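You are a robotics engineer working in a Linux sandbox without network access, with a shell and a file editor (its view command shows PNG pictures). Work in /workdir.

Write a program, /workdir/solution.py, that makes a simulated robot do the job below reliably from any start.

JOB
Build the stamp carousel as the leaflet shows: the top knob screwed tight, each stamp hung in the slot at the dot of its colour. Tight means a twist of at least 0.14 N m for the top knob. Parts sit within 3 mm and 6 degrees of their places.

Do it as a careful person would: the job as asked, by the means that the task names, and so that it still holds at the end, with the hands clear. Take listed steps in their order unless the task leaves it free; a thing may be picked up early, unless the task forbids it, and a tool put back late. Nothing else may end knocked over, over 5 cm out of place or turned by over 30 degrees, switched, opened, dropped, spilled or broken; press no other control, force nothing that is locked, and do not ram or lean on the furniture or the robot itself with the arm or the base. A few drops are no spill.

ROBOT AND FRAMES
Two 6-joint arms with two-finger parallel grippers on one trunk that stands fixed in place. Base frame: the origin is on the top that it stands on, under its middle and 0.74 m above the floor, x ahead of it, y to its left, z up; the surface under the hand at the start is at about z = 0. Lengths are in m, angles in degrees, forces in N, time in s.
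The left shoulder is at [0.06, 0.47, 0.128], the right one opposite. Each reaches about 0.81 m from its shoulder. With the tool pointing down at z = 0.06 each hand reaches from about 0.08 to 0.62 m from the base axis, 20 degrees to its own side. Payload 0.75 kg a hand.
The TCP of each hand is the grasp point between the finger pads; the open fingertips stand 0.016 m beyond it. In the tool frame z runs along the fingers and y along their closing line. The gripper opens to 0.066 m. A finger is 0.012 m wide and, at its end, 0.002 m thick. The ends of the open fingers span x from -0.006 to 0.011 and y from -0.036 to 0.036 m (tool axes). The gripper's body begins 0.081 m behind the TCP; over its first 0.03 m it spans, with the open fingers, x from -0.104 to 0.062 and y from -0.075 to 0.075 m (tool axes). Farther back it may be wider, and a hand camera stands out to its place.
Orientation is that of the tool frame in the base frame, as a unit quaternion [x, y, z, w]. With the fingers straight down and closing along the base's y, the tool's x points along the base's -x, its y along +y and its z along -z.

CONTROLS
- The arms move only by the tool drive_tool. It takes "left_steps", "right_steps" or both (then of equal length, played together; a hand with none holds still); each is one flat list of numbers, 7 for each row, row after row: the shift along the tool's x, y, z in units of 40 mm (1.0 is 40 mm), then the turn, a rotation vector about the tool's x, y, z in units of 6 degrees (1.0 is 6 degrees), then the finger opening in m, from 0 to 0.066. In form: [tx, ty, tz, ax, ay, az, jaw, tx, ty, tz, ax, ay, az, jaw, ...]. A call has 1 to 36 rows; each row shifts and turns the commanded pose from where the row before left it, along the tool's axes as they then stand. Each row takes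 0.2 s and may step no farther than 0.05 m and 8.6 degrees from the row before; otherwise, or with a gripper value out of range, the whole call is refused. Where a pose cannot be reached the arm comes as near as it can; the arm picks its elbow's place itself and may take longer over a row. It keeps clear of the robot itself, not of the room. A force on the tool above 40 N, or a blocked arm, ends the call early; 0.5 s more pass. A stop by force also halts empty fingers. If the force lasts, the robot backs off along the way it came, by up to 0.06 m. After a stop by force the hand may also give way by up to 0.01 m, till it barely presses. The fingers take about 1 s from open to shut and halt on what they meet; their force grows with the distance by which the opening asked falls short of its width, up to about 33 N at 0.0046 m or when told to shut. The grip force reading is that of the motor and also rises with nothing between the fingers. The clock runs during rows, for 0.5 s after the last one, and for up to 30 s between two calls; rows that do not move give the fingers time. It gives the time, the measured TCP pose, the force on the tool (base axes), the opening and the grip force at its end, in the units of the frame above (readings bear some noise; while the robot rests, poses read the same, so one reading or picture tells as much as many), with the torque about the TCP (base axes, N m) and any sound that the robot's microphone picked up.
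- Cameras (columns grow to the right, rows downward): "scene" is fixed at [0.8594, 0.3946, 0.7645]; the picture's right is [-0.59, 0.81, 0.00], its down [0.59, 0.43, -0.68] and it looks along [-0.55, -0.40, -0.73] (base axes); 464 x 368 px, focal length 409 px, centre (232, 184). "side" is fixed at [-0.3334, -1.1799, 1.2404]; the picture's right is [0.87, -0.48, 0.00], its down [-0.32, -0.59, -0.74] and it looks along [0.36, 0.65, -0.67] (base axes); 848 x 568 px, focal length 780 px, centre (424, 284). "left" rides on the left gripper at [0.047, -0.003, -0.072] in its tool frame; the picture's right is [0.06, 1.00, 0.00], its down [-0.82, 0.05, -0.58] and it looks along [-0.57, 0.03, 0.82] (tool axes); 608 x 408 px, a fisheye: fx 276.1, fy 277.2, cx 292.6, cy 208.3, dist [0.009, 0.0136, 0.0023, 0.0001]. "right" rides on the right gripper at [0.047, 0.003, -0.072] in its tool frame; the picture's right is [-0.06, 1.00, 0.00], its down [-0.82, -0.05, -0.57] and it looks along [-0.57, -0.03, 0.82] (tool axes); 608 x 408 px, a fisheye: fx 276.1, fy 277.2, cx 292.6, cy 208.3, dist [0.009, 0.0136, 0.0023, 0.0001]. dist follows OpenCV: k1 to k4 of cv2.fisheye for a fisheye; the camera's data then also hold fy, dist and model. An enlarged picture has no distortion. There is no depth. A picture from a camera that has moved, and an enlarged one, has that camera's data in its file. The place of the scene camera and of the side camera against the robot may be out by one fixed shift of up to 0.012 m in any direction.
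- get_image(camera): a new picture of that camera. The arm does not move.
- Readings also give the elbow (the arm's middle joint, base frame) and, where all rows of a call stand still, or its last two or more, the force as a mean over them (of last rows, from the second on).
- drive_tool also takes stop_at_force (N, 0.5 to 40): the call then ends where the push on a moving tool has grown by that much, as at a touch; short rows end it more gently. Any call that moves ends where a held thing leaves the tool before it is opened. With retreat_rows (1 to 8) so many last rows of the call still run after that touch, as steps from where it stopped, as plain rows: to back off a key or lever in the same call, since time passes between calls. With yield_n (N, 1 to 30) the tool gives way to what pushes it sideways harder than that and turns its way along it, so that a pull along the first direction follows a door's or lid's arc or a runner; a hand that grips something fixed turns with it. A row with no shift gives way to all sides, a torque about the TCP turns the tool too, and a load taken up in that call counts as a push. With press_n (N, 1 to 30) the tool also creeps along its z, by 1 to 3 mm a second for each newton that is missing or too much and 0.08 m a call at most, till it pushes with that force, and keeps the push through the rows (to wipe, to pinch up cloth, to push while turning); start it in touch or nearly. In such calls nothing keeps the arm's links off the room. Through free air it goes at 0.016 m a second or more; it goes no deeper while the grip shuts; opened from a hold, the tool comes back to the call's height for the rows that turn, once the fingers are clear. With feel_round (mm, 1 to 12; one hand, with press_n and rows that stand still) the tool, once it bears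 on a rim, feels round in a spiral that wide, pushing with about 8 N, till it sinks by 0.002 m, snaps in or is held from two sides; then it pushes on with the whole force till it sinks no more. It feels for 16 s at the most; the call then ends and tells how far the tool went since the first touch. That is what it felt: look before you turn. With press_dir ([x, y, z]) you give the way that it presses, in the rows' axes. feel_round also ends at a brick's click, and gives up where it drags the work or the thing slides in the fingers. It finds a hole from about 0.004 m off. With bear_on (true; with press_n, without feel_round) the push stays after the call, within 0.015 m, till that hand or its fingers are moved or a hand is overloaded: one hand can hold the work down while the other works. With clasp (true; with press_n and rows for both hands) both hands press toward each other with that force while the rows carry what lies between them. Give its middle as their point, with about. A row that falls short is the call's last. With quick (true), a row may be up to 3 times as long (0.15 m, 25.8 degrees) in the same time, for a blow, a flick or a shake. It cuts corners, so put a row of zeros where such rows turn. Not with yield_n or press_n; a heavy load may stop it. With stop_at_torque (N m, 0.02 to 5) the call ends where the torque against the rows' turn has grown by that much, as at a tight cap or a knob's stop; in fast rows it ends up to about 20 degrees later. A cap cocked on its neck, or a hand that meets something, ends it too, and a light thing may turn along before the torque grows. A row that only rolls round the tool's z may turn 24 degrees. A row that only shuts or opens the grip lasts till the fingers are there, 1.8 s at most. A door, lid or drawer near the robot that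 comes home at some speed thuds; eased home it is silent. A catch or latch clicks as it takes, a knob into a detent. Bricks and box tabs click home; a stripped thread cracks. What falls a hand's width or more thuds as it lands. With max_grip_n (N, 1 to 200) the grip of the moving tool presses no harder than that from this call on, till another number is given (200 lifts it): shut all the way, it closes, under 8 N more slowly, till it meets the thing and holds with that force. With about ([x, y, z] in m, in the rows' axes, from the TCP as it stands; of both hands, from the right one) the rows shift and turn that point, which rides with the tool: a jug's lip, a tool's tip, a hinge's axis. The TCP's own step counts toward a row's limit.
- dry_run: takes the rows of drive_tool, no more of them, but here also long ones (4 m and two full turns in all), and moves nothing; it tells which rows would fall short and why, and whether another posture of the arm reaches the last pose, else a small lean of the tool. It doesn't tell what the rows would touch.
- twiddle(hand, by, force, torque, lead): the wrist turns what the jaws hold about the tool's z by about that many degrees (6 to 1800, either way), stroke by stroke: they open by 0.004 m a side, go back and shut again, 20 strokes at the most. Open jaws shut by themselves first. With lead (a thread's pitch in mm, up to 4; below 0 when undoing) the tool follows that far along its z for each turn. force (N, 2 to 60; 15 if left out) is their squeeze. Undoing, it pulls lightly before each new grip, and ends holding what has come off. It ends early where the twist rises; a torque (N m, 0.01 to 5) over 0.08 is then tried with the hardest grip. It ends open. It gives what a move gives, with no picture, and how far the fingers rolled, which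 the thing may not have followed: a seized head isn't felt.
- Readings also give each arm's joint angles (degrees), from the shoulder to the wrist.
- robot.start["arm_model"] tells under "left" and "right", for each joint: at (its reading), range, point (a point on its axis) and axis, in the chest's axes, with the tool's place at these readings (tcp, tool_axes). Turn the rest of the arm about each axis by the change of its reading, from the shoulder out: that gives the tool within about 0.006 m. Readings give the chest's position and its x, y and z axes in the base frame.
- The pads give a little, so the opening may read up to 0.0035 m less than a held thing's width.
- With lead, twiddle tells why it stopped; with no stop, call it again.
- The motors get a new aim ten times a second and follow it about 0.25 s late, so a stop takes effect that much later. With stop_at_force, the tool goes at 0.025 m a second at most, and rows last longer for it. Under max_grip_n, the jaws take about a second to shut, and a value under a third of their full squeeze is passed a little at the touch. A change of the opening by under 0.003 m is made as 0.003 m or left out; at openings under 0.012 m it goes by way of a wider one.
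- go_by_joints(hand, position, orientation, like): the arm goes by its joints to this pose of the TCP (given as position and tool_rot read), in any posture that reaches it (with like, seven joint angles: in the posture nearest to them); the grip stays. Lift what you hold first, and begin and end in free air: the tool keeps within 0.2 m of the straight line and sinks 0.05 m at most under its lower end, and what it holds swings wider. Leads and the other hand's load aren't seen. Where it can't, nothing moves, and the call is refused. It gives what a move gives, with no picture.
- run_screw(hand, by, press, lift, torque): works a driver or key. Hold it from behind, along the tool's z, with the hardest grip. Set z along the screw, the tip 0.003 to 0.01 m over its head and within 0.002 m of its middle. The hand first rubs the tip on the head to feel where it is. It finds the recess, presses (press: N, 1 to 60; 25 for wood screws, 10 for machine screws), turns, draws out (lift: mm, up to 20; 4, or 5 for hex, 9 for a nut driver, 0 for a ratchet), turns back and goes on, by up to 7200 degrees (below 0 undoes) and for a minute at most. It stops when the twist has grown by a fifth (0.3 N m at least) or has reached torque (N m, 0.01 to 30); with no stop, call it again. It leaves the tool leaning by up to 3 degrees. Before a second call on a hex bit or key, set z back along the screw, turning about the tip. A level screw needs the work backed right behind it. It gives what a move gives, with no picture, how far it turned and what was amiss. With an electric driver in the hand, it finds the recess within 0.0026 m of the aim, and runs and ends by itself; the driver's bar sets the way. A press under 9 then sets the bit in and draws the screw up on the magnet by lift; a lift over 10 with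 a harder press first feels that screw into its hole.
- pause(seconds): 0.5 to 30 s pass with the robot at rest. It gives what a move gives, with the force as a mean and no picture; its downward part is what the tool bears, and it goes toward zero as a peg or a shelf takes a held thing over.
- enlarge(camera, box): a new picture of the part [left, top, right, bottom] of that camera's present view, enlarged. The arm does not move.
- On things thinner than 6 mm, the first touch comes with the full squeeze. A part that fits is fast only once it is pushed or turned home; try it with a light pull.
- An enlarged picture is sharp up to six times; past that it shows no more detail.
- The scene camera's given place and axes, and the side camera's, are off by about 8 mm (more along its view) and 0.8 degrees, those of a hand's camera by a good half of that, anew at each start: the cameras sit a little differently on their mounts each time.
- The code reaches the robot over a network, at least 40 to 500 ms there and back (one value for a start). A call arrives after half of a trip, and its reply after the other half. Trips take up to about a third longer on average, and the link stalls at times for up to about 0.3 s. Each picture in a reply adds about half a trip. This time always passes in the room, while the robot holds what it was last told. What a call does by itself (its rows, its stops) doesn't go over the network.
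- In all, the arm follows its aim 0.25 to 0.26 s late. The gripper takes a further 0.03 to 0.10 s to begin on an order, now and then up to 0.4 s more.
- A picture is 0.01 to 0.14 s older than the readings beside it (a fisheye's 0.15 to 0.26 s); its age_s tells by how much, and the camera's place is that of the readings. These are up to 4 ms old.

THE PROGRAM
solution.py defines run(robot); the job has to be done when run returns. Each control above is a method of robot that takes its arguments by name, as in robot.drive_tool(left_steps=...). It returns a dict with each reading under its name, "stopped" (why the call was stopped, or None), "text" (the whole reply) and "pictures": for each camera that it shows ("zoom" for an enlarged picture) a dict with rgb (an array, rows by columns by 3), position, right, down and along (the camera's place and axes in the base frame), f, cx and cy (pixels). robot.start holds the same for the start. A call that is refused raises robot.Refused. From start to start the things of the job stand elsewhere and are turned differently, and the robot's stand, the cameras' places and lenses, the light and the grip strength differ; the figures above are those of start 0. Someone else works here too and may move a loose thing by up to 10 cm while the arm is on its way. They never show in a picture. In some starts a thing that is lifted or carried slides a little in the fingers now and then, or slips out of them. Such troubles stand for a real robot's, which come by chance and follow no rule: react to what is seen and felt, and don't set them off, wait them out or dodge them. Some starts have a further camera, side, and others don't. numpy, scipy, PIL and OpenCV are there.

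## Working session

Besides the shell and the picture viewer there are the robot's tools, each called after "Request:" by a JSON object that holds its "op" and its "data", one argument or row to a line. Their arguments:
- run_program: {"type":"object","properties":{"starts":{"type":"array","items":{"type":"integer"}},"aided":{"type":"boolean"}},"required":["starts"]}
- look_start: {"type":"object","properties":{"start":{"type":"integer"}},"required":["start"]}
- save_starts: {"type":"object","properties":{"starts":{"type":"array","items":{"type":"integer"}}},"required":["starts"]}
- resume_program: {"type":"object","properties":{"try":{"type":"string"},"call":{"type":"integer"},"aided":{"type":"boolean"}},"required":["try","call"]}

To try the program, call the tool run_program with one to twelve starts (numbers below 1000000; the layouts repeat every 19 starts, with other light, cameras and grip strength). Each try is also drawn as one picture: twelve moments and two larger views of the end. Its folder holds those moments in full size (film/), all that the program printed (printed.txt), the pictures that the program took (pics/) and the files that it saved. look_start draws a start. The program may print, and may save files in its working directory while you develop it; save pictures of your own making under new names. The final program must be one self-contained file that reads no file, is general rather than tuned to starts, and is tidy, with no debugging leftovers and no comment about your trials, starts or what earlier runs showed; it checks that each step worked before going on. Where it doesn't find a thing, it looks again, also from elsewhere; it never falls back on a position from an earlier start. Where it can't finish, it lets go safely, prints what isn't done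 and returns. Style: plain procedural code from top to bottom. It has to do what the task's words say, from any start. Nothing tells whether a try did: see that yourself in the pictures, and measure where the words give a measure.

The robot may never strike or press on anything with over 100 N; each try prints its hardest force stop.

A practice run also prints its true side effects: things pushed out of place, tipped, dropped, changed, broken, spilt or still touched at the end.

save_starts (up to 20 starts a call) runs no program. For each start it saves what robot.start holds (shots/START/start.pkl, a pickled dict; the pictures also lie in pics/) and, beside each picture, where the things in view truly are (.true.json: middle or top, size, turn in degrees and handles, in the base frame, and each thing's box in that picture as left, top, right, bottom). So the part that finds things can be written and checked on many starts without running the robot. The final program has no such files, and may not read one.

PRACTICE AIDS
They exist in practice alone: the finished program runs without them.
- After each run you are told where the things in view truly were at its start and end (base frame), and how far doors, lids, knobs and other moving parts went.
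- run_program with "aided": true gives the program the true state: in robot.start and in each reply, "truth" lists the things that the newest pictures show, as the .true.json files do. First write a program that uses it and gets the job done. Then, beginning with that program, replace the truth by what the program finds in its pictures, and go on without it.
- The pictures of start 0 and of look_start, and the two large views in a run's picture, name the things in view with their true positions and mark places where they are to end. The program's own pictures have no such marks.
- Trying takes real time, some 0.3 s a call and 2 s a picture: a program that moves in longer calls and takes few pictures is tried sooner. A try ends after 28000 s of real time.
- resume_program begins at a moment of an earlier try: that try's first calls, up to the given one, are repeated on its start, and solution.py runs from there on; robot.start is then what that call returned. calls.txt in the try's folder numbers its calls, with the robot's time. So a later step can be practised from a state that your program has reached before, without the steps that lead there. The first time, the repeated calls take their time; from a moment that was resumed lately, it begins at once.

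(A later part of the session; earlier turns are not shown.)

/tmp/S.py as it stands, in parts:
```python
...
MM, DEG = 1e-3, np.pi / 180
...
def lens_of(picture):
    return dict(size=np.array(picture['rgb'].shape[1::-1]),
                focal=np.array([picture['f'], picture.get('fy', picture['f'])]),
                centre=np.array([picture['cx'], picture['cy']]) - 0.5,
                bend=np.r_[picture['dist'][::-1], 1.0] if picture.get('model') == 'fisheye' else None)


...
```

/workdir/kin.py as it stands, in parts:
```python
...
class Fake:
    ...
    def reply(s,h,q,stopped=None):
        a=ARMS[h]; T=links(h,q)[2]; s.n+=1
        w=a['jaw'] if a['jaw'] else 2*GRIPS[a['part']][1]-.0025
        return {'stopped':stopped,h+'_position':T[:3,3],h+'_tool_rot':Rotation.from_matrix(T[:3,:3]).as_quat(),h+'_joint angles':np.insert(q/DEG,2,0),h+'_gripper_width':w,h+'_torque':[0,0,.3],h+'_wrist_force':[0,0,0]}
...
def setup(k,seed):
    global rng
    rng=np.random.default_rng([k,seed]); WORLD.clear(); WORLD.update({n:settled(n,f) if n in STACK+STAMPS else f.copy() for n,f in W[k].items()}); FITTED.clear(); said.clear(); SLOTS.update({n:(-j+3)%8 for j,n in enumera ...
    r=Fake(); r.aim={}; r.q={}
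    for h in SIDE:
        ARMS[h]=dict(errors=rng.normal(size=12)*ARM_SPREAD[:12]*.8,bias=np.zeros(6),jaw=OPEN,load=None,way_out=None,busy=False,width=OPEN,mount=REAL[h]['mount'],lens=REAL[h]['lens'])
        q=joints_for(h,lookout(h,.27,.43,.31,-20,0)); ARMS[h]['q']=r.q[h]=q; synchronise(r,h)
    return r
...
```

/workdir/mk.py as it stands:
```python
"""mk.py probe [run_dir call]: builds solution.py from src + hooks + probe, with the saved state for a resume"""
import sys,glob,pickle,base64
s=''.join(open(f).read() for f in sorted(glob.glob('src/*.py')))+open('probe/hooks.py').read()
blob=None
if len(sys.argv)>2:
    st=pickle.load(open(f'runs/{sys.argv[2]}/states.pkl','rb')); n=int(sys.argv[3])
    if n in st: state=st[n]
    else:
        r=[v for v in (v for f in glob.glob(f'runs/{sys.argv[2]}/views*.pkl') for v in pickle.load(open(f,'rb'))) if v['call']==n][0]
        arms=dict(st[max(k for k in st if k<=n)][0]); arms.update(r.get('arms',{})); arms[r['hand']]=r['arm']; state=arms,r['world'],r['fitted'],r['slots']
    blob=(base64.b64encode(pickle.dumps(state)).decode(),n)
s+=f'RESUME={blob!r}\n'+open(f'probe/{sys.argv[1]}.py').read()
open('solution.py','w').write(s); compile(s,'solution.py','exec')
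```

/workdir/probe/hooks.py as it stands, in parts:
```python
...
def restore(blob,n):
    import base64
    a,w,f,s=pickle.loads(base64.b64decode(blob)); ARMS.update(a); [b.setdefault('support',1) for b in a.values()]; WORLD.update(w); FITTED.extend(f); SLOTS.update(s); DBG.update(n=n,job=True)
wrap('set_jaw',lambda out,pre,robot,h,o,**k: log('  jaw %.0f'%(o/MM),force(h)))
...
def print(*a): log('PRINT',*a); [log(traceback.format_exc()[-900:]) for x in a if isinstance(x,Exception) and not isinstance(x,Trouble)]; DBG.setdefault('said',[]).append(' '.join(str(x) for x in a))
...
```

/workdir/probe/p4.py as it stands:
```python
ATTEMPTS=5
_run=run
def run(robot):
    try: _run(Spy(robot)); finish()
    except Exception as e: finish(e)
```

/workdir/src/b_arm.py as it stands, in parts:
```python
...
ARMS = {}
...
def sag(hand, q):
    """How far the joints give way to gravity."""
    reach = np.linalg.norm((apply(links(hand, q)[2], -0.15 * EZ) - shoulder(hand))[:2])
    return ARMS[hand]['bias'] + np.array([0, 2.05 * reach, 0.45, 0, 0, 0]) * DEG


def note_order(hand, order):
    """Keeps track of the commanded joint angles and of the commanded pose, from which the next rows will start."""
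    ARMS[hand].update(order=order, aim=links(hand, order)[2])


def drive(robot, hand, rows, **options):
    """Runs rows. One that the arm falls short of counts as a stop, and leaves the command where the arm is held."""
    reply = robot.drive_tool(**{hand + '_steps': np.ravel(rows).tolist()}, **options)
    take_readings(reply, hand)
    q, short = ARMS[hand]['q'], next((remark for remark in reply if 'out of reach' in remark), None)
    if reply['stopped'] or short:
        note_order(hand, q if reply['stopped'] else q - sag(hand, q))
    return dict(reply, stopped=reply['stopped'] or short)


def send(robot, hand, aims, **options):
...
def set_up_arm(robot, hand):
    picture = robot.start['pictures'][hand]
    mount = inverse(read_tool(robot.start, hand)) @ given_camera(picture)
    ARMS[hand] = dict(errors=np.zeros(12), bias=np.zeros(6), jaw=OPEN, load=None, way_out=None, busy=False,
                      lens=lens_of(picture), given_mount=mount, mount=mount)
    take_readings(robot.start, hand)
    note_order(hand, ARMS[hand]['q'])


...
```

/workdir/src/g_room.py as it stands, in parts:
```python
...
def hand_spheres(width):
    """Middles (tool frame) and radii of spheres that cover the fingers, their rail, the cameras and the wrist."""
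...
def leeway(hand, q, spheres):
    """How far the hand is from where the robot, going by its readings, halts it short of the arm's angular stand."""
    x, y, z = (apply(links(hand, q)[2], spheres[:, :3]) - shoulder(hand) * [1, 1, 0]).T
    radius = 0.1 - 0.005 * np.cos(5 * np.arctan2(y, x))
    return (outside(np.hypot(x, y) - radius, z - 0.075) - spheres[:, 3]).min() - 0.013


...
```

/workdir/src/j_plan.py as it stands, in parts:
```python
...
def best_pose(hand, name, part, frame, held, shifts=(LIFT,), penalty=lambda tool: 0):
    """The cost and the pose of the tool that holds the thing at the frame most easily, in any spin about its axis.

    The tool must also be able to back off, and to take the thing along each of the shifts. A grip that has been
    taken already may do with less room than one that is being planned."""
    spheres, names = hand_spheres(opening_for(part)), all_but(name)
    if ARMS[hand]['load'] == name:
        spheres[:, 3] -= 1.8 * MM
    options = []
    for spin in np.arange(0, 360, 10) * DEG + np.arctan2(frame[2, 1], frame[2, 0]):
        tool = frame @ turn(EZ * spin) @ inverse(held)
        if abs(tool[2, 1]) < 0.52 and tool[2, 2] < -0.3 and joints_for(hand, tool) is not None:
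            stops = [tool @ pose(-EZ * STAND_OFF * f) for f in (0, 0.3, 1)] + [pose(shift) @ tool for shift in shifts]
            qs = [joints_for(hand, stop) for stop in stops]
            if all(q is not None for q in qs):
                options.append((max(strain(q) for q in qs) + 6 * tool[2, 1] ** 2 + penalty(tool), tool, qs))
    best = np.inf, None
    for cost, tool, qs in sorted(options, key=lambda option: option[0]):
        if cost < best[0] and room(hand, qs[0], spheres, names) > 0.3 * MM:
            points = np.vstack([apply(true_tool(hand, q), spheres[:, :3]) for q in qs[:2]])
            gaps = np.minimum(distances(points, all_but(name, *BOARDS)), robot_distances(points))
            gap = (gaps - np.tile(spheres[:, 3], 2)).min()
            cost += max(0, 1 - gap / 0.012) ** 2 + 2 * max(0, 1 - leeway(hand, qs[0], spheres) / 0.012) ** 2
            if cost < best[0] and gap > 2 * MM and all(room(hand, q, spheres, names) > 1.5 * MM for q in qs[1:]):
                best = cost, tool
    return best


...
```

```bash
cd /workdir && cat > e.py <<'E'
from dev.ed import *
sub('g_room.py',"spheres[:, 3]).min() - 0.013\n","spheres[:, 3]).min() - ARMS[hand]['keep_off']\n")
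sub('j_plan.py',"2 * max(0, 1 - leeway(hand, qs[0], spheres) / 0.012) ** 2","4 * max(0, 1 - leeway(hand, qs[0], spheres) / 0.01) ** 2")
sub('b_arm.py',"""        note_order(hand, q if reply['stopped'] else q - sag(hand, q))
""","""        note_order(hand, q if reply['stopped'] else q - sag(hand, q))
    if short and 'body' in reply[short]:
        ARMS[hand]['keep_off'] += 0.003
""")
sub('b_arm.py',"lens=lens_of(picture), given_mount","keep_off=0.013, lens=lens_of(picture), given_mount")
E
python e.py; sed -i "s/load=None,way_out=None,busy=False,width=OPEN/load=None,keep_off=.013,way_out=None,busy=False,width=OPEN/" kin.py; sed -i "s/\[b.setdefault('support',1) for/[b.setdefault('keep_off',.013) for/" probe/hooks.py; python - <<'E'
from dev.lib import *
ARMS['right']=dict(keep_off=.013)
print(leeway('right',np.array([9.2, -25.2, 153.0, 3.1, 52.3, -50.6])*DEG,hand_spheres(.046))*1000)
E
(python kin.py 7,12 1,2,3,4 > /tmp/k0.txt 2>&1 &  sleep 3; python kin.py 0,13,17,8 1,2 > /tmp/k1.txt 2>&1; wait); cat /tmp/k0.txt /tmp/k1.txt | sed 's/!The carousel is built./OK/' | cut -c1-250
```

```text
0.5347263383972851
7 1 t=677 calls=298 cpu=34 [26.2  -4.31] knob:r15>U42,-47 blue:r-107N>L42,-43 blue:r55>U42,-47 OK
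7 2 t=649 calls=288 cpu=32 [26.11 -4.16] blue:r-107N>L42,-43 blue:r55>U42,-47 OK
7 3 t=625 calls=282 cpu=32 [26.09 -4.33] blue:r-107N>L42,-43 blue:r55>U42,-47 OK
7 4 t=649 calls=283 cpu=34 [26.06 -4.16] blue:r-107N>L42,-43 blue:r55>U42,-47 OK
12 1 t=575 calls=260 cpu=19 [26.74 -4.31] OK
12 2 t=579 calls=266 cpu=19 [26.69 -4.23] OK
12 3 t=548 calls=252 cpu=19 [26.91 -4.21] OK
12 4 t=623 calls=282 cpu=23 [26.67 -4.38] knob:r15>U41,-37 OK
0 1 t=738 calls=317 cpu=35 [23.55 -4.04] purple:r-70>U50,-37 blue:r125>L48,-53 blue:r55>U48,-50 OK
0 2 t=717 calls=312 cpu=35 [23.59 -3.88] purple:r-70>U50,-37 blue:r125>L48,-53 blue:r55>U48,-50 OK
13 1 t=628 calls=280 cpu=26 [26.53 -3.95] collar:l-55>U48,28 purple:r-55>U42,-50 OK
13 2 t=660 calls=291 cpu=27 [26.41 -4.08] collar:l-55>U48,28 purple:r-55>U41,-37 OK
17 1 t=661 calls=289 cpu=24 [23.36 -4.04] yellow:r-55>U41,-37 OK
17 2 t=616 calls=278 cpu=24 [23.63 -4.09] yellow:r-55>U41,-37 OK
8 1 t=651 calls=286 cpu=24 [23.56 -3.89] yellow:r-70>U45,-37 OK
8 2 t=686 calls=299 cpu=23 [23.39 -3.88] yellow:r-70>U45,-37 OK
```

```bash
cd /workdir && cat > e.py <<'E'
from dev.ed import *
sub('b_arm.py',"'body' in reply[short]","'body' in reply['text']")
E
python e.py; sed -i '/^ATTEMPTS=5/d' probe/p4.py; cat > probe/p12.py <<'E'
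_sua=set_up_arm
def set_up_arm(robot,hand): _sua(robot,hand); ARMS[hand]['keep_off']=-0.002
E
cat probe/p4.py >> probe/p12.py; python mk.py p4
```

```text
(no output)
```

Request:
{"op": "run_program", "data": {
  "starts": [240,247,254,259,248,249,250,251,252,253],
  "aided": true
}}

```text
start 240: the program ran to its end; ended at 946 s after 591 calls; force stops 0; side effects: none; picture: runs/056_start240/film.png
truly, at the start (base frame, m): carousel foot middle [0.265, -0.04, 0.083], turned -90.0 degrees; chrome column middle [0.301, 0.268, 0.038], turned -109.0 degrees; brass bearing middle [0.355, 0.273, 0.01], turned 157.0 degrees; slotted plate middle [0.213, 0.178, 0.02], turned -109.0 degrees; teal collar middle [0.187, 0.306, 0.018], turned -109.0 degrees; clip dish middle [0.284, -0.481, 0.016], turned 53.0 degrees; round stamp middle [0.3, -0.25, 0.04], turned -90.0 degrees; round stamp middle [0.22, -0.308, 0.04], turned -90.0 degrees; round stamp middle [0.3, -0.366, 0.04], turned -90.0 degrees; round stamp middle [0.22, -0.192, 0.04], turned -90.0 degrees; round stamp middle [0.202, -0.378, 0.04], turned -103.0 degrees; round stamp middle [0.3, -0.308, 0.04], turned -90.0 degrees; round stamp middle [0.22, -0.25, 0.04], turned -90.0 degrees; round stamp middle [0.3, -0.192, 0.04], turned -90.0 degrees; top knob middle [0.22, -0.438, 0.019], turned 0.0 degrees; stamp board middle [0.255, -0.32, 0.004], turned -90.0 degrees
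truly, at the end (base frame, m): carousel foot middle [0.265, -0.04, 0.083], turned -95.0 degrees; chrome column middle [0.265, -0.04, 0.05], turned -128.0 degrees; brass bearing middle [0.265, -0.04, 0.085], turned 136.0 degrees; slotted plate middle [0.265, -0.04, 0.102], turned -138.0 degrees; teal collar middle [0.265, -0.04, 0.124], turned -157.0 degrees; clip dish middle [0.265, -0.04, 0.144], turned -176.0 degrees; round stamp middle [0.219, -0.082, 0.083], turned -92.0 degrees; round stamp middle [0.261, -0.102, 0.083], turned -48.0 degrees; round stamp middle [0.307, -0.086, 0.083], turned 21.0 degrees; round stamp middle [0.328, -0.043, 0.083], turned 20.0 degrees; round stamp middle [0.312, 0.003, 0.083], turned 84.0 degrees; round stamp middle [0.267, 0.021, 0.083], turned 133.0 degrees; round stamp middle [0.224, 0.006, 0.083], turned 158.0 degrees; round stamp middle [0.203, -0.036, 0.083], turned -145.0 degrees; top knob middle [0.265, -0.04, 0.166], turned 44.0 degrees; stamp board middle [0.255, -0.32, 0.004], turned -90.0 degrees
The carousel is built.

start 247: the program ran to its end; ended at 1232 s after 676 calls; force stops 0; side effects: none; picture: runs/056_start247/film.png
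truly, at the start (base frame, m): carousel foot middle [0.365, -0.04, 0.083], turned -90.0 degrees; chrome column middle [0.417, 0.337, 0.038], turned -154.0 degrees; brass bearing middle [0.461, 0.354, 0.005], turned -52.0 degrees; slotted plate middle [0.325, 0.228, 0.02], turned -94.0 degrees; teal collar middle [0.266, 0.345, 0.018], turned -94.0 degrees; clip dish middle [0.389, -0.438, 0.018], turned -134.0 degrees; round stamp middle [0.4, -0.25, 0.04], turned -90.0 degrees; round stamp middle [0.3, -0.336, 0.04], turned 42.0 degrees; round stamp middle [0.4, -0.366, 0.04], turned -90.0 degrees; round stamp middle [0.32, -0.192, 0.04], turned -90.0 degrees; round stamp middle [0.223, -0.407, 0.013], turned -67.0 degrees; round stamp middle [0.493, -0.308, 0.013], turned 87.0 degrees; round stamp middle [0.32, -0.25, 0.04], turned -90.0 degrees; round stamp middle [0.4, -0.192, 0.04], turned -90.0 degrees; top knob middle [0.32, -0.438, 0.019], turned 0.0 degrees; leaflet middle [0.609, -0.03, 0.133], turned -91.0 degrees
truly, at the end (base frame, m): carousel foot middle [0.246, -0.045, 0.083], turned -92.0 degrees; chrome column middle [0.247, -0.045, 0.05], turned 153.0 degrees; brass bearing middle [0.247, -0.045, 0.085], turned -111.0 degrees; slotted plate middle [0.247, -0.045, 0.102], turned -141.0 degrees; teal collar middle [0.247, -0.045, 0.124], turned -170.0 degrees; clip dish middle [0.247, -0.045, 0.144], turned -132.0 degrees; round stamp middle [0.198, -0.083, 0.083], turned -83.0 degrees; round stamp middle [0.24, -0.106, 0.083], turned 97.0 degrees; round stamp middle [0.286, -0.092, 0.083], turned 20.0 degrees; round stamp middle [0.309, -0.052, 0.083], turned 35.0 degrees; round stamp middle [0.296, -0.005, 0.083], turned 118.0 degrees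; round stamp middle [0.253, 0.016, 0.083], turned 85.0 degrees; round stamp middle [0.208, 0.004, 0.083], turned 177.0 degrees; round stamp middle [0.186, -0.037, 0.083], turned -143.0 degrees; top knob middle [0.246, -0.045, 0.166], turned 67.0 degrees; stamp board middle [0.355, -0.32, 0.004], turned -90.0 degrees
Trying again: the knob is not where it was | The carousel is built.

start 254: the program ran to its end; ended at 1093 s after 620 calls; force stops 0; side effects: none; picture: runs/056_start254/film.png
truly, at the start (base frame, m): carousel foot middle [0.265, -0.04, 0.083], turned -90.0 degrees; chrome column middle [0.299, 0.303, 0.038], turned -92.0 degrees; brass bearing middle [0.32, 0.358, 0.01], turned -89.0 degrees; slotted plate middle [0.24, 0.192, 0.02], turned -92.0 degrees; teal collar middle [0.179, 0.308, 0.018], turned -92.0 degrees; clip dish middle [0.3, -0.438, 0.018], turned -90.0 degrees; round stamp middle [0.3, -0.25, 0.04], turned -90.0 degrees; round stamp middle [0.22, -0.308, 0.04], turned -90.0 degrees; round stamp middle [0.323, -0.379, 0.04], turned 8.0 degrees; round stamp middle [0.22, -0.192, 0.04], turned -90.0 degrees; round stamp middle [0.12, -0.345, 0.013], turned 66.0 degrees; round stamp middle [0.332, -0.31, 0.04], turned -9.0 degrees; round stamp middle [0.22, -0.25, 0.04], turned -90.0 degrees; round stamp middle [0.3, -0.192, 0.04], turned -90.0 degrees; top knob middle [0.22, -0.438, 0.019], turned 0.0 degrees; leaflet middle [0.486, -0.154, 0.133], turned -95.0 degrees
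truly, at the end (base frame, m): carousel foot middle [0.265, -0.04, 0.083], turned -90.0 degrees; chrome column middle [0.265, -0.039, 0.05], turned -133.0 degrees; brass bearing middle [0.266, -0.04, 0.085], turned 149.0 degrees; slotted plate middle [0.266, -0.04, 0.102], turned -140.0 degrees; teal collar middle [0.266, -0.04, 0.124], turned 144.0 degrees; clip dish middle [0.266, -0.04, 0.144], turned -101.0 degrees; round stamp middle [0.219, -0.08, 0.083], turned -90.0 degrees; round stamp middle [0.262, -0.101, 0.083], turned -43.0 degrees; round stamp middle [0.306, -0.085, 0.083], turned 127.0 degrees; round stamp middle [0.328, -0.046, 0.083], turned 32.0 degrees; round stamp middle [0.314, 0.0, 0.083], turned -58.0 degrees; round stamp middle [0.27, 0.022, 0.083], turned -139.0 degrees; round stamp middle [0.226, 0.006, 0.083], turned 167.0 degrees; round stamp middle [0.204, -0.034, 0.083], turned -141.0 degrees; top knob middle [0.265, -0.04, 0.166], turned 33.0 degrees; stamp board middle [0.255, -0.32, 0.004], turned -90.0 degrees
The carousel is built.

start 259: the program ran to its end; ended at 964 s after 588 calls; force stops 0; side effects: none; picture: runs/056_start259/film.png
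truly, at the start (base frame, m): carousel foot middle [0.265, -0.04, 0.083], turned -90.0 degrees; chrome column middle [0.301, 0.268, 0.038], turned -109.0 degrees; brass bearing middle [0.355, 0.273, 0.01], turned 157.0 degrees; slotted plate middle [0.213, 0.178, 0.02], turned -109.0 degrees; teal collar middle [0.187, 0.306, 0.018], turned -109.0 degrees; clip dish middle [0.284, -0.481, 0.016], turned 53.0 degrees; round stamp middle [0.3, -0.25, 0.04], turned -90.0 degrees; round stamp middle [0.22, -0.308, 0.04], turned -90.0 degrees; round stamp middle [0.3, -0.366, 0.04], turned -90.0 degrees; round stamp middle [0.22, -0.192, 0.04], turned -90.0 degrees; round stamp middle [0.202, -0.378, 0.04], turned -103.0 degrees; round stamp middle [0.3, -0.308, 0.04], turned -90.0 degrees; round stamp middle [0.22, -0.25, 0.04], turned -90.0 degrees; round stamp middle [0.3, -0.192, 0.04], turned -90.0 degrees; top knob middle [0.22, -0.438, 0.019], turned 0.0 degrees; leaflet middle [0.505, -0.04, 0.133], turned -90.0 degrees
truly, at the end (base frame, m): carousel foot middle [0.266, -0.041, 0.083], turned -91.0 degrees; chrome column middle [0.266, -0.041, 0.05], turned -112.0 degrees; slotted plate middle [0.266, -0.041, 0.102], turned -140.0 degrees; teal collar middle [0.266, -0.041, 0.124], turned -150.0 degrees; clip dish middle [0.266, -0.041, 0.144], turned -169.0 degrees; round stamp middle [0.22, -0.08, 0.083], turned -101.0 degrees; round stamp middle [0.261, -0.103, 0.083], turned -52.0 degrees; round stamp middle [0.306, -0.089, 0.083], turned 12.0 degrees; round stamp middle [0.328, -0.047, 0.083], turned 21.0 degrees; round stamp middle [0.315, 0.0, 0.083], turned 83.0 degrees; round stamp middle [0.272, 0.021, 0.083], turned 133.0 degrees; round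 stamp middle [0.226, 0.006, 0.083], turned 157.0 degrees; round stamp middle [0.204, -0.034, 0.083], turned -147.0 degrees; top knob middle [0.266, -0.041, 0.166], turned 89.0 degrees; stamp board middle [0.255, -0.32, 0.004], turned -90.0 degrees; carousel parts board middle [0.218, 0.211, 0.004], turned -109.0 degrees
The carousel is built.

start 248: the program ran to its end; ended at 1239 s after 601 calls; force stops 0; side effects: none; picture: runs/056_start248/film.png
truly, at the start (base frame, m): carousel foot middle [0.265, 0.01, 0.083], turned -90.0 degrees; chrome column middle [0.286, 0.317, 0.038], turned -89.0 degrees; brass bearing middle [0.226, 0.316, 0.013], turned -89.0 degrees; slotted plate middle [0.233, 0.203, 0.02], turned -89.0 degrees; teal collar middle [0.166, 0.315, 0.018], turned -89.0 degrees; clip dish middle [0.329, -0.39, 0.018], turned -93.0 degrees; round stamp middle [0.3, -0.2, 0.04], turned -90.0 degrees; round stamp middle [0.22, -0.258, 0.04], turned -90.0 degrees; round stamp middle [0.393, -0.317, 0.013], turned 93.0 degrees; round stamp middle [0.22, -0.142, 0.04], turned -90.0 degrees; round stamp middle [0.212, -0.326, 0.04], turned 88.0 degrees; round stamp middle [0.34, -0.256, 0.04], turned 107.0 degrees; round stamp middle [0.22, -0.2, 0.04], turned -90.0 degrees; round stamp middle [0.3, -0.142, 0.04], turned -90.0 degrees; top knob middle [0.264, -0.386, 0.019], turned -165.0 degrees; leaflet middle [0.474, -0.052, 0.133], turned -91.0 degrees
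truly, at the end (base frame, m): carousel foot middle [0.227, -0.018, 0.083], turned -90.0 degrees; chrome column middle [0.228, -0.018, 0.05], turned -132.0 degrees; brass bearing middle [0.228, -0.019, 0.085], turned -36.0 degrees; slotted plate middle [0.228, -0.018, 0.102], turned -134.0 degrees; teal collar middle [0.228, -0.018, 0.124], turned 148.0 degrees; clip dish middle [0.228, -0.019, 0.144], turned -71.0 degrees; round stamp middle [0.186, -0.063, 0.083], turned -91.0 degrees; round stamp middle [0.23, -0.079, 0.083], turned -47.0 degrees; round stamp middle [0.272, -0.06, 0.083], turned -20.0 degrees; round stamp middle [0.289, -0.016, 0.083], turned 30.0 degrees; round stamp middle [0.271, 0.027, 0.083], turned -85.0 degrees; round stamp middle [0.225, 0.043, 0.083], turned -25.0 degrees; round stamp middle [0.184, 0.024, 0.083], turned 166.0 degrees; round stamp middle [0.167, -0.019, 0.083], turned -150.0 degrees; top knob middle [0.227, -0.018, 0.166], turned -125.0 degrees; stamp board middle [0.255, -0.27, 0.004], turned -90.0 degrees
The carousel is built.

start 249: the program ran to its end; ended at 1121 s after 638 calls; force stops 0; side effects: none; picture: runs/056_start249/film.png
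truly, at the start (base frame, m): carousel foot middle [0.365, 0.01, 0.083], turned -90.0 degrees; chrome column middle [0.452, 0.353, 0.01], turned 99.0 degrees; brass bearing middle [0.374, 0.396, 0.011], turned -66.0 degrees; slotted plate middle [0.343, 0.228, 0.02], turned -82.0 degrees; teal collar middle [0.261, 0.33, 0.018], turned -82.0 degrees; clip dish middle [0.448, -0.399, 0.018], turned -139.0 degrees; round stamp middle [0.4, -0.2, 0.04], turned -90.0 degrees; round stamp middle [0.32, -0.258, 0.04], turned -90.0 degrees; round stamp middle [0.428, -0.316, 0.04], turned 124.0 degrees; round stamp middle [0.32, -0.142, 0.04], turned -90.0 degrees; round stamp middle [0.32, -0.316, 0.04], turned -90.0 degrees; round stamp middle [0.438, -0.25, 0.04], turned 134.0 degrees; round stamp middle [0.32, -0.2, 0.04], turned -90.0 degrees; round stamp middle [0.4, -0.142, 0.04], turned -90.0 degrees; top knob middle [0.325, -0.372, 0.019], turned 60.0 degrees; stamp board middle [0.355, -0.27, 0.004], turned -90.0 degrees
truly, at the end (base frame, m): carousel foot middle [0.23, -0.035, 0.083], turned -91.0 degrees; chrome column middle [0.231, -0.035, 0.05], turned 1.0 degrees; brass bearing middle [0.231, -0.035, 0.085], turned 160.0 degrees; slotted plate middle [0.231, -0.035, 0.102], turned -137.0 degrees; teal collar middle [0.231, -0.035, 0.124], turned -141.0 degrees; clip dish middle [0.231, -0.035, 0.144], turned -96.0 degrees; round stamp middle [0.186, -0.075, 0.083], turned -82.0 degrees; round stamp middle [0.228, -0.096, 0.083], turned -42.0 degrees; round stamp middle [0.272, -0.079, 0.083], turned -122.0 degrees; round stamp middle [0.293, -0.036, 0.083], turned 37.0 degrees; round stamp middle [0.278, 0.008, 0.083], turned -139.0 degrees;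 round stamp middle [0.233, 0.027, 0.083], turned 7.0 degrees; round stamp middle [0.189, 0.011, 0.083], turned 171.0 degrees; round stamp middle [0.168, -0.031, 0.083], turned -139.0 degrees; top knob middle [0.23, -0.035, 0.166], turned 69.0 degrees; stamp board middle [0.355, -0.27, 0.004], turned -90.0 degrees
Trying again: the blue stamp cannot be hung in this grip | The carousel is built.

start 250: the program ran to its end; ended at 1156 s after 635 calls; force stops 0; side effects: none; picture: runs/056_start250/film.png
truly, at the start (base frame, m): carousel foot middle [0.365, 0.01, 0.083], turned -90.0 degrees; chrome column middle [0.418, 0.372, 0.038], turned 144.0 degrees; brass bearing middle [0.352, 0.355, 0.013], turned -93.0 degrees; slotted plate middle [0.353, 0.242, 0.02], turned -93.0 degrees; teal collar middle [0.292, 0.358, 0.018], turned -93.0 degrees; clip dish middle [0.4, -0.388, 0.018], turned -90.0 degrees; round stamp middle [0.4, -0.2, 0.04], turned -90.0 degrees; round stamp middle [0.32, -0.258, 0.04], turned -90.0 degrees; round stamp middle [0.371, -0.312, 0.04], turned -94.0 degrees; round stamp middle [0.32, -0.142, 0.04], turned -90.0 degrees; round stamp middle [0.32, -0.316, 0.04], turned -90.0 degrees; round stamp middle [0.504, -0.27, 0.013], turned 92.0 degrees; round stamp middle [0.32, -0.2, 0.04], turned -90.0 degrees; round stamp middle [0.4, -0.142, 0.04], turned -90.0 degrees; top knob middle [0.339, -0.377, 0.019], turned 44.0 degrees; stamp board middle [0.355, -0.27, 0.004], turned -90.0 degrees
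truly, at the end (base frame, m): carousel foot middle [0.237, -0.043, 0.083], turned -94.0 degrees; chrome column middle [0.237, -0.044, 0.05], turned 80.0 degrees; brass bearing middle [0.237, -0.043, 0.085], turned -50.0 degrees; slotted plate middle [0.237, -0.043, 0.102], turned -134.0 degrees; teal collar middle [0.237, -0.044, 0.124], turned -153.0 degrees; clip dish middle [0.237, -0.044, 0.144], turned -43.0 degrees; round stamp middle [0.196, -0.087, 0.083], turned -86.0 degrees; round stamp middle [0.239, -0.105, 0.083], turned -41.0 degrees; round stamp middle [0.282, -0.087, 0.083], turned 19.0 degrees; round stamp middle [0.299, -0.042, 0.083], turned -10.0 degrees; round stamp middle [0.279, 0.002, 0.083], turned 101.0 degrees; round stamp middle [0.235, 0.019, 0.083], turned 99.0 degrees; round stamp middle [0.192, -0.001, 0.083], turned -179.0 degrees; round stamp middle [0.176, -0.043, 0.083], turned -135.0 degrees; top knob middle [0.237, -0.043, 0.166], turned 43.0 degrees; carousel parts board middle [0.348, 0.275, 0.004], turned -93.0 degrees
The carousel is built.

start 251: the program ran to its end; ended at 1126 s after 548 calls; force stops 0; side effects: none; picture: runs/056_start251/film.png
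truly, at the start (base frame, m): carousel foot middle [0.365, 0.01, 0.083], turned -90.0 degrees; chrome column middle [0.4, 0.351, 0.038], turned 49.0 degrees; brass bearing middle [0.353, 0.329, 0.013], turned -93.0 degrees; slotted plate middle [0.353, 0.216, 0.02], turned -93.0 degrees; teal collar middle [0.293, 0.333, 0.018], turned -93.0 degrees; clip dish middle [0.449, -0.383, 0.017], turned -173.0 degrees; round stamp middle [0.4, -0.2, 0.04], turned -90.0 degrees; round stamp middle [0.273, -0.247, 0.04], turned -19.0 degrees; round stamp middle [0.4, -0.316, 0.04], turned -90.0 degrees; round stamp middle [0.32, -0.142, 0.04], turned -90.0 degrees; round stamp middle [0.228, -0.396, 0.032], turned -30.0 degrees; round stamp middle [0.4, -0.258, 0.04], turned -90.0 degrees; round stamp middle [0.32, -0.2, 0.04], turned -90.0 degrees; round stamp middle [0.4, -0.142, 0.04], turned -90.0 degrees; top knob middle [0.374, -0.401, 0.019], turned 19.0 degrees; carousel parts board middle [0.349, 0.249, 0.004], turned -93.0 degrees
truly, at the end (base frame, m): carousel foot middle [0.23, -0.049, 0.083], turned -93.0 degrees; chrome column middle [0.231, -0.049, 0.05], turned 14.0 degrees; brass bearing middle [0.231, -0.049, 0.085], turned -54.0 degrees; slotted plate middle [0.231, -0.049, 0.102], turned -137.0 degrees; teal collar middle [0.231, -0.05, 0.124], turned -151.0 degrees; clip dish middle [0.231, -0.05, 0.144], turned -128.0 degrees; round stamp middle [0.187, -0.091, 0.083], turned -82.0 degrees; round stamp middle [0.229, -0.11, 0.083], turned 20.0 degrees; round stamp middle [0.274, -0.093, 0.083], turned 21.0 degrees; round stamp middle [0.294, -0.051, 0.083], turned -19.0 degrees; round stamp middle [0.276, -0.007, 0.083], turned 163.0 degrees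; round stamp middle [0.234, 0.014, 0.083], turned 148.0 degrees; round stamp middle [0.189, -0.003, 0.083], turned 174.0 degrees; round stamp middle [0.17, -0.046, 0.083], turned -140.0 degrees; top knob middle [0.23, -0.049, 0.166], turned 67.0 degrees; stamp board middle [0.355, -0.27, 0.004], turned -90.0 degrees
The carousel is built.

start 252: the program ran to its end; ended at 1034 s after 581 calls; force stops 0; side effects: none; picture: runs/056_start252/film.png
truly, at the start (base frame, m): carousel foot middle [0.365, 0.01, 0.083], turned -90.0 degrees; chrome column middle [0.404, 0.335, 0.038], turned -10.0 degrees; brass bearing middle [0.461, 0.343, 0.011], turned 151.0 degrees; slotted plate middle [0.339, 0.225, 0.02], turned -100.0 degrees; teal collar middle [0.294, 0.348, 0.018], turned -100.0 degrees; clip dish middle [0.4, -0.388, 0.018], turned -90.0 degrees; round stamp middle [0.4, -0.2, 0.04], turned -90.0 degrees; round stamp middle [0.32, -0.258, 0.04], turned -90.0 degrees; round stamp middle [0.338, -0.306, 0.04], turned -107.0 degrees; round stamp middle [0.32, -0.142, 0.04], turned -90.0 degrees; round stamp middle [0.27, -0.31, 0.04], turned -146.0 degrees; round stamp middle [0.433, -0.269, 0.04], turned 69.0 degrees; round stamp middle [0.32, -0.2, 0.04], turned -90.0 degrees; round stamp middle [0.4, -0.142, 0.04], turned -90.0 degrees; top knob middle [0.32, -0.388, 0.019], turned 0.0 degrees; stamp board middle [0.355, -0.27, 0.004], turned -90.0 degrees
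truly, at the end (base frame, m): carousel foot middle [0.229, -0.034, 0.083], turned -91.0 degrees; chrome column middle [0.23, -0.034, 0.05], turned -66.0 degrees; brass bearing middle [0.23, -0.035, 0.085], turned 117.0 degrees; slotted plate middle [0.23, -0.034, 0.102], turned -136.0 degrees; teal collar middle [0.23, -0.034, 0.124], turned -155.0 degrees; clip dish middle [0.23, -0.034, 0.144], turned -48.0 degrees; round stamp middle [0.185, -0.077, 0.083], turned -88.0 degrees; round stamp middle [0.229, -0.095, 0.083], turned -40.0 degrees; round stamp middle [0.273, -0.079, 0.083], turned -3.0 degrees; round stamp middle [0.292, -0.036, 0.083], turned 36.0 degrees; round stamp middle [0.275, 0.01, 0.083], turned 43.0 degrees; round stamp middle [0.231, 0.027, 0.083], turned -50.0 degrees; round stamp middle [0.187, 0.01, 0.083], turned 175.0 degrees; round stamp middle [0.167, -0.032, 0.083], turned -140.0 degrees; top knob middle [0.229, -0.034, 0.166], turned 51.0 degrees; stamp board middle [0.355, -0.27, 0.004], turned -90.0 degrees
The carousel is built.

start 253: the program ran to its end; ended at 1192 s after 665 calls; force stops 0; side effects: none; picture: runs/056_start253/film.png
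truly, at the start (base frame, m): carousel foot middle [0.315, -0.04, 0.083], turned -90.0 degrees; chrome column middle [0.339, 0.304, 0.038], turned -56.0 degrees; brass bearing middle [0.401, 0.278, 0.01], turned 79.0 degrees; slotted plate middle [0.289, 0.156, 0.02], turned -94.0 degrees; teal collar middle [0.192, 0.347, 0.009], turned 12.0 degrees; clip dish middle [0.407, -0.349, 0.016], turned -179.0 degrees; round stamp middle [0.35, -0.25, 0.04], turned -90.0 degrees; round stamp middle [0.219, -0.296, 0.04], turned -150.0 degrees; round stamp middle [0.312, -0.394, 0.04], turned -23.0 degrees; round stamp middle [0.27, -0.192, 0.04], turned -90.0 degrees; round stamp middle [0.252, -0.37, 0.04], turned 96.0 degrees; round stamp middle [0.442, -0.305, 0.013], turned -115.0 degrees; round stamp middle [0.27, -0.25, 0.04], turned -90.0 degrees; round stamp middle [0.35, -0.192, 0.04], turned -90.0 degrees; top knob middle [0.444, -0.452, 0.011], turned -127.0 degrees; carousel parts board middle [0.286, 0.19, 0.004], turned -94.0 degrees
truly, at the end (base frame, m): carousel foot middle [0.245, -0.05, 0.083], turned -97.0 degrees; chrome column middle [0.246, -0.05, 0.05], turned -76.0 degrees; brass bearing middle [0.246, -0.05, 0.085], turned 19.0 degrees; slotted plate middle [0.246, -0.05, 0.102], turned -143.0 degrees; teal collar middle [0.246, -0.05, 0.124], turned 166.0 degrees; clip dish middle [0.245, -0.05, 0.144], turned 165.0 degrees; round stamp middle [0.196, -0.086, 0.083], turned -83.0 degrees; round stamp middle [0.237, -0.11, 0.083], turned -115.0 degrees; round stamp middle [0.284, -0.098, 0.083], turned 86.0 degrees; round stamp middle [0.307, -0.058, 0.083], turned 32.0 degrees; round stamp middle [0.295, -0.014, 0.083], turned -73.0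 degrees; round stamp middle [0.253, 0.011, 0.083], turned -3.0 degrees; round stamp middle [0.209, 0.001, 0.083], turned 166.0 degrees; round stamp middle [0.185, -0.04, 0.083], turned -136.0 degrees; top knob middle [0.245, -0.05, 0.166], turned 164.0 degrees; stamp board middle [0.305, -0.32, 0.004], turned -90.0 degrees
The carousel is built.
```

```bash
cd /workdir && ls && ls src && wc -l src/*.py && awk 'length>120' src/*.py | head
```

```text
dev
e.py
kin.py
mem.py
mk.py
mont.py
pics
probe
runs
shots
solution.py
src
start0
t0.py
t0.txt
t1.py
t10.py
t100.py
t101.py
t102.py
t11.py
t12.py
t2.py
t20.py
t21.py
t22.py
t23.py
t24.py
t25.py
t26.py
t27.py
t28.py
t3.py
t30.py
t31.py
t32.py
t33.py
t34.py
t35.py
t36.py
t37.py
t38.py
t4.py
t40.py
t41.py
t42.py
t43.py
t44.py
t45.py
t46.py
t5.py
t50.py
t51.py
t52.py
t53.py
t54.py
t55.py
t56.py
t57.py
t58.py
t59.py
t6.py
t60.py
t61.py
t62.py
t63.py
t64.py
t65.py
t66.py
t67.py
t68.py
t69.py
t7.py
t70.py
t71.py
t72.py
t73.py
t74.py
t75.py
t76.py
t77.py
t8.py
t80.py
t81.py
t82.py
t83.py
t84.py
t85.py
t86.py
t87.py
t88.py
t89.py
t9.py
t90.py
t91.py
t92.py
t93.py
t94.py
t95.py
t96.py
t97.py
t98.py
t99.py
worlds.pkl
a_base.py
b_arm.py
c_shapes.py
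d_vision.py
e_find.py
f_calib.py
g_room.py
h_survey.py
i_carousel.py
j_plan.py
k_handle.py
l_steps.py
m_run.py
    61 src/a_base.py
   182 src/b_arm.py
   173 src/c_shapes.py
   246 src/d_vision.py
   272 src/e_find.py
   114 src/f_calib.py
   214 src/g_room.py
   109 src/h_survey.py
   134 src/i_carousel.py
   246 src/j_plan.py
   192 src/k_handle.py
   314 src/l_steps.py
   128 src/m_run.py
  2385 total
```

```bash
cd /workdir && cat src/a_base.py src/b_*.py
```

```text
"""Builds the stamp carousel. Lengths are in m, angles in rad, poses are 4 x 4 matrices."""
from contextlib import suppress
from itertools import combinations, product

import cv2
import numpy as np
from scipy.optimize import linear_sum_assignment
from scipy.spatial.transform import Rotation

MM, DEG = 1e-3, np.pi / 180
EX, EY, EZ = np.eye(3)
SIDE = {'left': 1.0, 'right': -1.0}


class Trouble(Exception):
    """A step did not work."""


# ---------------------------------------------------------------- poses

def unit(v):
    return v / (np.linalg.norm(v, axis=-1, keepdims=True) + 1e-12)


def pose(position=(0, 0, 0), rotation=np.eye(3)):
    result = np.eye(4)
    result[:3, :3], result[:3, 3] = rotation, position
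    return result


def turn(rotvec):
    return pose(rotation=cv2.Rodrigues(np.asarray(rotvec, float))[0])


def inverse(frame):
    return pose(-frame[:3, 3] @ frame[:3, :3], frame[:3, :3].T)


def apply(frame, points):
    return points @ frame[:3, :3].T + frame[:3, 3]


def nudge(frame, step):
    """The frame shifted by step[:3] and turned about its origin by step[3:], in the outer axes."""
    return pose(frame[:3, 3] + step[:3], turn(step[3:])[:3, :3] @ frame[:3, :3])


def difference(start, end):
    """The step that nudges start to end."""
    rotation = end[:3, :3] @ start[:3, :3].T
    axis = (rotation[(2, 0, 1), (1, 2, 0)] - rotation[(1, 2, 0), (2, 0, 1)]) / 2
    sine, cosine = np.linalg.norm(axis), (np.trace(rotation) - 1) / 2
    rotvec = axis * np.arctan2(sine, cosine) / (sine + 1e-15) if cosine > 0 else cv2.Rodrigues(rotation)[0].ravel()
    return np.concatenate([end[:3, 3] - start[:3, 3], rotvec])


def pointing_down(position, yaw, pitch=0.0):
    """A tool pose with the fingers down and the camera facing along yaw; pitch makes it look steeper."""
    return pose(position) @ turn(EZ * yaw) @ turn(EY * (np.pi + pitch))


# ---------------------------------------------------------------- arms

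UPPER_ARM, FOREARM, WRIST_TO_TCP = np.array([0.0595, 0.0, 0.3]), 0.3, 0.1998
JOINT_LOW = np.array([-170, -98, 20, -110, 10, -170]) * DEG
JOINT_HIGH = np.array([170, 66, 168, 110, 122, 170]) * DEG
FRICTION_LAG = np.array([0.12, 0.6, 0.35, 0.17, 0.28, 0.08]) * DEG
OPEN = 0.066
ARMS = {}


def shoulder(hand):
    return np.array([0.06, 0.47 * SIDE[hand], 0.128])


def other_hand(hand):
    return 'left' if hand == 'right' else 'right'


def links(hand, q):
    """Frames of the upper arm, the forearm and the tool of an ideal arm."""
    s = SIDE[hand]
    upper = pose(shoulder(hand)) @ turn(-s * q[0] * EZ) @ turn(q[1] * EY)
    fore = upper @ pose(UPPER_ARM) @ turn((q[2] - np.pi / 2) * EY)
    wrist = fore @ pose(FOREARM * EX) @ turn(-s * q[3] * EX) @ turn(q[4] * EY) @ turn(-s * q[5] * EX)
    return upper, fore, wrist @ pose(WRIST_TO_TCP * EX) @ turn(np.pi / 2 * EY)


def ideal_joints(hand, tool):
    """Joint angles of an ideal arm for a tool pose, or None if it is too far away."""
    s = SIDE[hand]
    x, y, z = tool[:3, 3] - WRIST_TO_TCP * tool[:3, 2] - shoulder(hand)
    reach, upper = np.sqrt(x * x + y * y + z * z), np.linalg.norm(UPPER_ARM)
    if not 0.05 < reach < upper + FOREARM:
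        return None
    at_shoulder = np.arccos((upper ** 2 + reach ** 2 - FOREARM ** 2) / (2 * upper * reach))
    at_elbow = np.arccos((upper ** 2 + FOREARM ** 2 - reach ** 2) / (2 * upper * FOREARM))
    crook, heading = np.arctan2(UPPER_ARM[0], UPPER_ARM[2]), np.arctan2(y, x)
    lift = np.arctan2(np.hypot(x, y), z) - at_shoulder - crook
    bend = np.pi - at_elbow + crook
    m = (turn((np.pi / 2 - lift - bend) * EY) @ turn(-heading * EZ) @ tool @ turn(-np.pi / 2 * EY))
    return np.array([-s * heading, lift, bend, -s * np.arctan2(m[1, 0], -m[2, 0]),
                     np.arccos(np.clip(m[0, 0], -1, 1)), -s * np.arctan2(m[0, 1], m[0, 2])])


def stand(errors):
    return nudge(np.eye(4), errors[6:12])


def true_tool(hand, q, errors=None):
    """Where the tool is at these readings; errors are six joint offsets and the stand's misplacement."""
    errors = ARMS[hand]['errors'] if errors is None else errors
    return stand(errors) @ links(hand, q + errors[:6])[2]


def joints_for(hand, tool):
    """The readings at which the tool truly has this pose, or None if it is out of reach."""
    errors = ARMS[hand]['errors']
    q = ideal_joints(hand, inverse(stand(errors)) @ tool)
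    if q is None or np.any(q - errors[:6] < JOINT_LOW) or np.any(q - errors[:6] > JOINT_HIGH):
        return None
    return q - errors[:6]


def tool_now(hand):
    return true_tool(hand, ARMS[hand]['q'])


def read_tool(reply, hand):
    return pose(reply[hand + '_position'], Rotation.from_quat(reply[hand + '_tool_rot']).as_matrix())


def take_readings(reply, hand):
    """Notes the opening and the joint angles, which are read both directly and by way of the tool's pose."""
    coarse = np.delete(reply[hand + '_joint angles'], 2) * DEG
    fine = ideal_joints(hand, read_tool(reply, hand))
    agree = fine is not None and np.abs(fine - coarse).max() < 0.4 * DEG
    ARMS[hand].update(q=0.35 * fine + 0.65 * coarse if agree else coarse, width=reply[hand + '_gripper_width'])


def sag(hand, q):
    """How far the joints give way to gravity."""
    reach = np.linalg.norm((apply(links(hand, q)[2], -0.15 * EZ) - shoulder(hand))[:2])
    return ARMS[hand]['bias'] + np.array([0, 2.05 * reach, 0.45, 0, 0, 0]) * DEG


def note_order(hand, order):
    """Keeps track of the commanded joint angles and of the commanded pose, from which the next rows will start."""
    ARMS[hand].update(order=order, aim=links(hand, order)[2])


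def drive(robot, hand, rows, **options):
    """Runs rows. One that the arm falls short of counts as a stop, and leaves the command where the arm is held."""
    reply = robot.drive_tool(**{hand + '_steps': np.ravel(rows).tolist()}, **options)
    take_readings(reply, hand)
    q, short = ARMS[hand]['q'], next((remark for remark in reply if 'out of reach' in remark), None)
    if reply['stopped'] or short:
        note_order(hand, q if reply['stopped'] else q - sag(hand, q))
    if short and 'body' in reply['text']:
        ARMS[hand]['keep_off'] += 0.003
    return dict(reply, stopped=reply['stopped'] or short)


def send(robot, hand, aims, **options):
    """Drives the commanded pose through the aims, a row each."""
    arm, rows = ARMS[hand], []
    for aim in aims:
        step = difference(np.eye(4), inverse(arm['aim']) @ aim)
        parts = int(max(np.linalg.norm(step[:3]) / 0.045, np.linalg.norm(step[3:]) / (8 * DEG))) + 1
        for k in range(1, parts + 1):
            row = difference(np.eye(4), inverse(nudge(np.eye(4), step * (k - 1) / parts))
                             @ nudge(np.eye(4), step * k / parts))
            rows.append([*(row[:3] / 0.04), *(row[3:] / (6 * DEG)), arm['jaw']])
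        arm['aim'] = aim
    for first in range(0, len(rows), 36):
        reply = drive(robot, hand, rows[first:first + 36], **options)
        if reply['stopped']:
            break
    return reply


def follow(robot, hand, path, **options):
    """Runs through joint angles, leading each joint by its sag and its friction."""
    arm, aims = ARMS[hand], []
    before = arm['q']
    for q in path:
        turning = np.abs(q - before) > 0.03 * DEG
        arm['order'] = np.where(turning, q - sag(hand, q) + np.sign(q - before) * FRICTION_LAG, arm['order'])
        before = np.where(turning, q, before)
        aims.append(links(hand, arm['order'])[2])
    return send(robot, hand, aims + aims[-1:], **options)


def eased(count):
    """Fractions of a way that start and end gently."""
    return (1 - np.cos(np.pi * np.arange(1, count + 1) / count)) / 2


def row_count(start, end, stride):
    step = difference(start, end)
    return 2 + int(1.5 * max(np.linalg.norm(step[:3]) / stride, np.linalg.norm(step[3:]) / (8 * DEG)))


def straight_path(hand, start, end, stride=0.03):
    """Joint angles along a straight line between two tool poses, or None if part of it is out of reach."""
    step = difference(start, end)
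    path = [joints_for(hand, nudge(start, step * f)) for f in eased(row_count(start, end, stride))]
    if any(q is None for q in path) or np.abs(np.diff(path, axis=0)).max() > 60 * DEG:
        return None
    return path


def swing_path(hand, q_start, q_end):
    count = max(row_count(true_tool(hand, q_start), true_tool(hand, q_end), 0.04),
                int(np.abs(q_end - q_start).max() / (7 * DEG)))
    return [q_start + f * (q_end - q_start) for f in eased(count)]


def synchronise(robot, hand):
    """Makes the commanded pose an exactly known one, right where the arm is, if the robot allows that there."""
    order = ARMS[hand]['q'] - sag(hand, ARMS[hand]['q'])
    aim = links(hand, order)[2]
    with suppress(robot.Refused):
        take_readings(robot.go_by_joints(
            hand=hand, position=aim[:3, 3].tolist(), orientation=Rotation.from_matrix(aim[:3, :3]).as_quat().tolist(),
            like=np.insert(order / DEG, 2, 0.0).tolist()), hand)
        note_order(hand, order)


def set_up_arm(robot, hand):
    picture = robot.start['pictures'][hand]
    mount = inverse(read_tool(robot.start, hand)) @ given_camera(picture)
    ARMS[hand] = dict(errors=np.zeros(12), bias=np.zeros(6), jaw=OPEN, load=None, way_out=None, busy=False,
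                      keep_off=0.013, lens=lens_of(picture), given_mount=mount, mount=mount)
    take_readings(robot.start, hand)
    note_order(hand, ARMS[hand]['q'])


def given_camera(picture):
    axes = np.column_stack([picture['right'], picture['down'], picture['along']])
    return pose(picture['position'], Rotation.from_matrix(axes).as_matrix())
```

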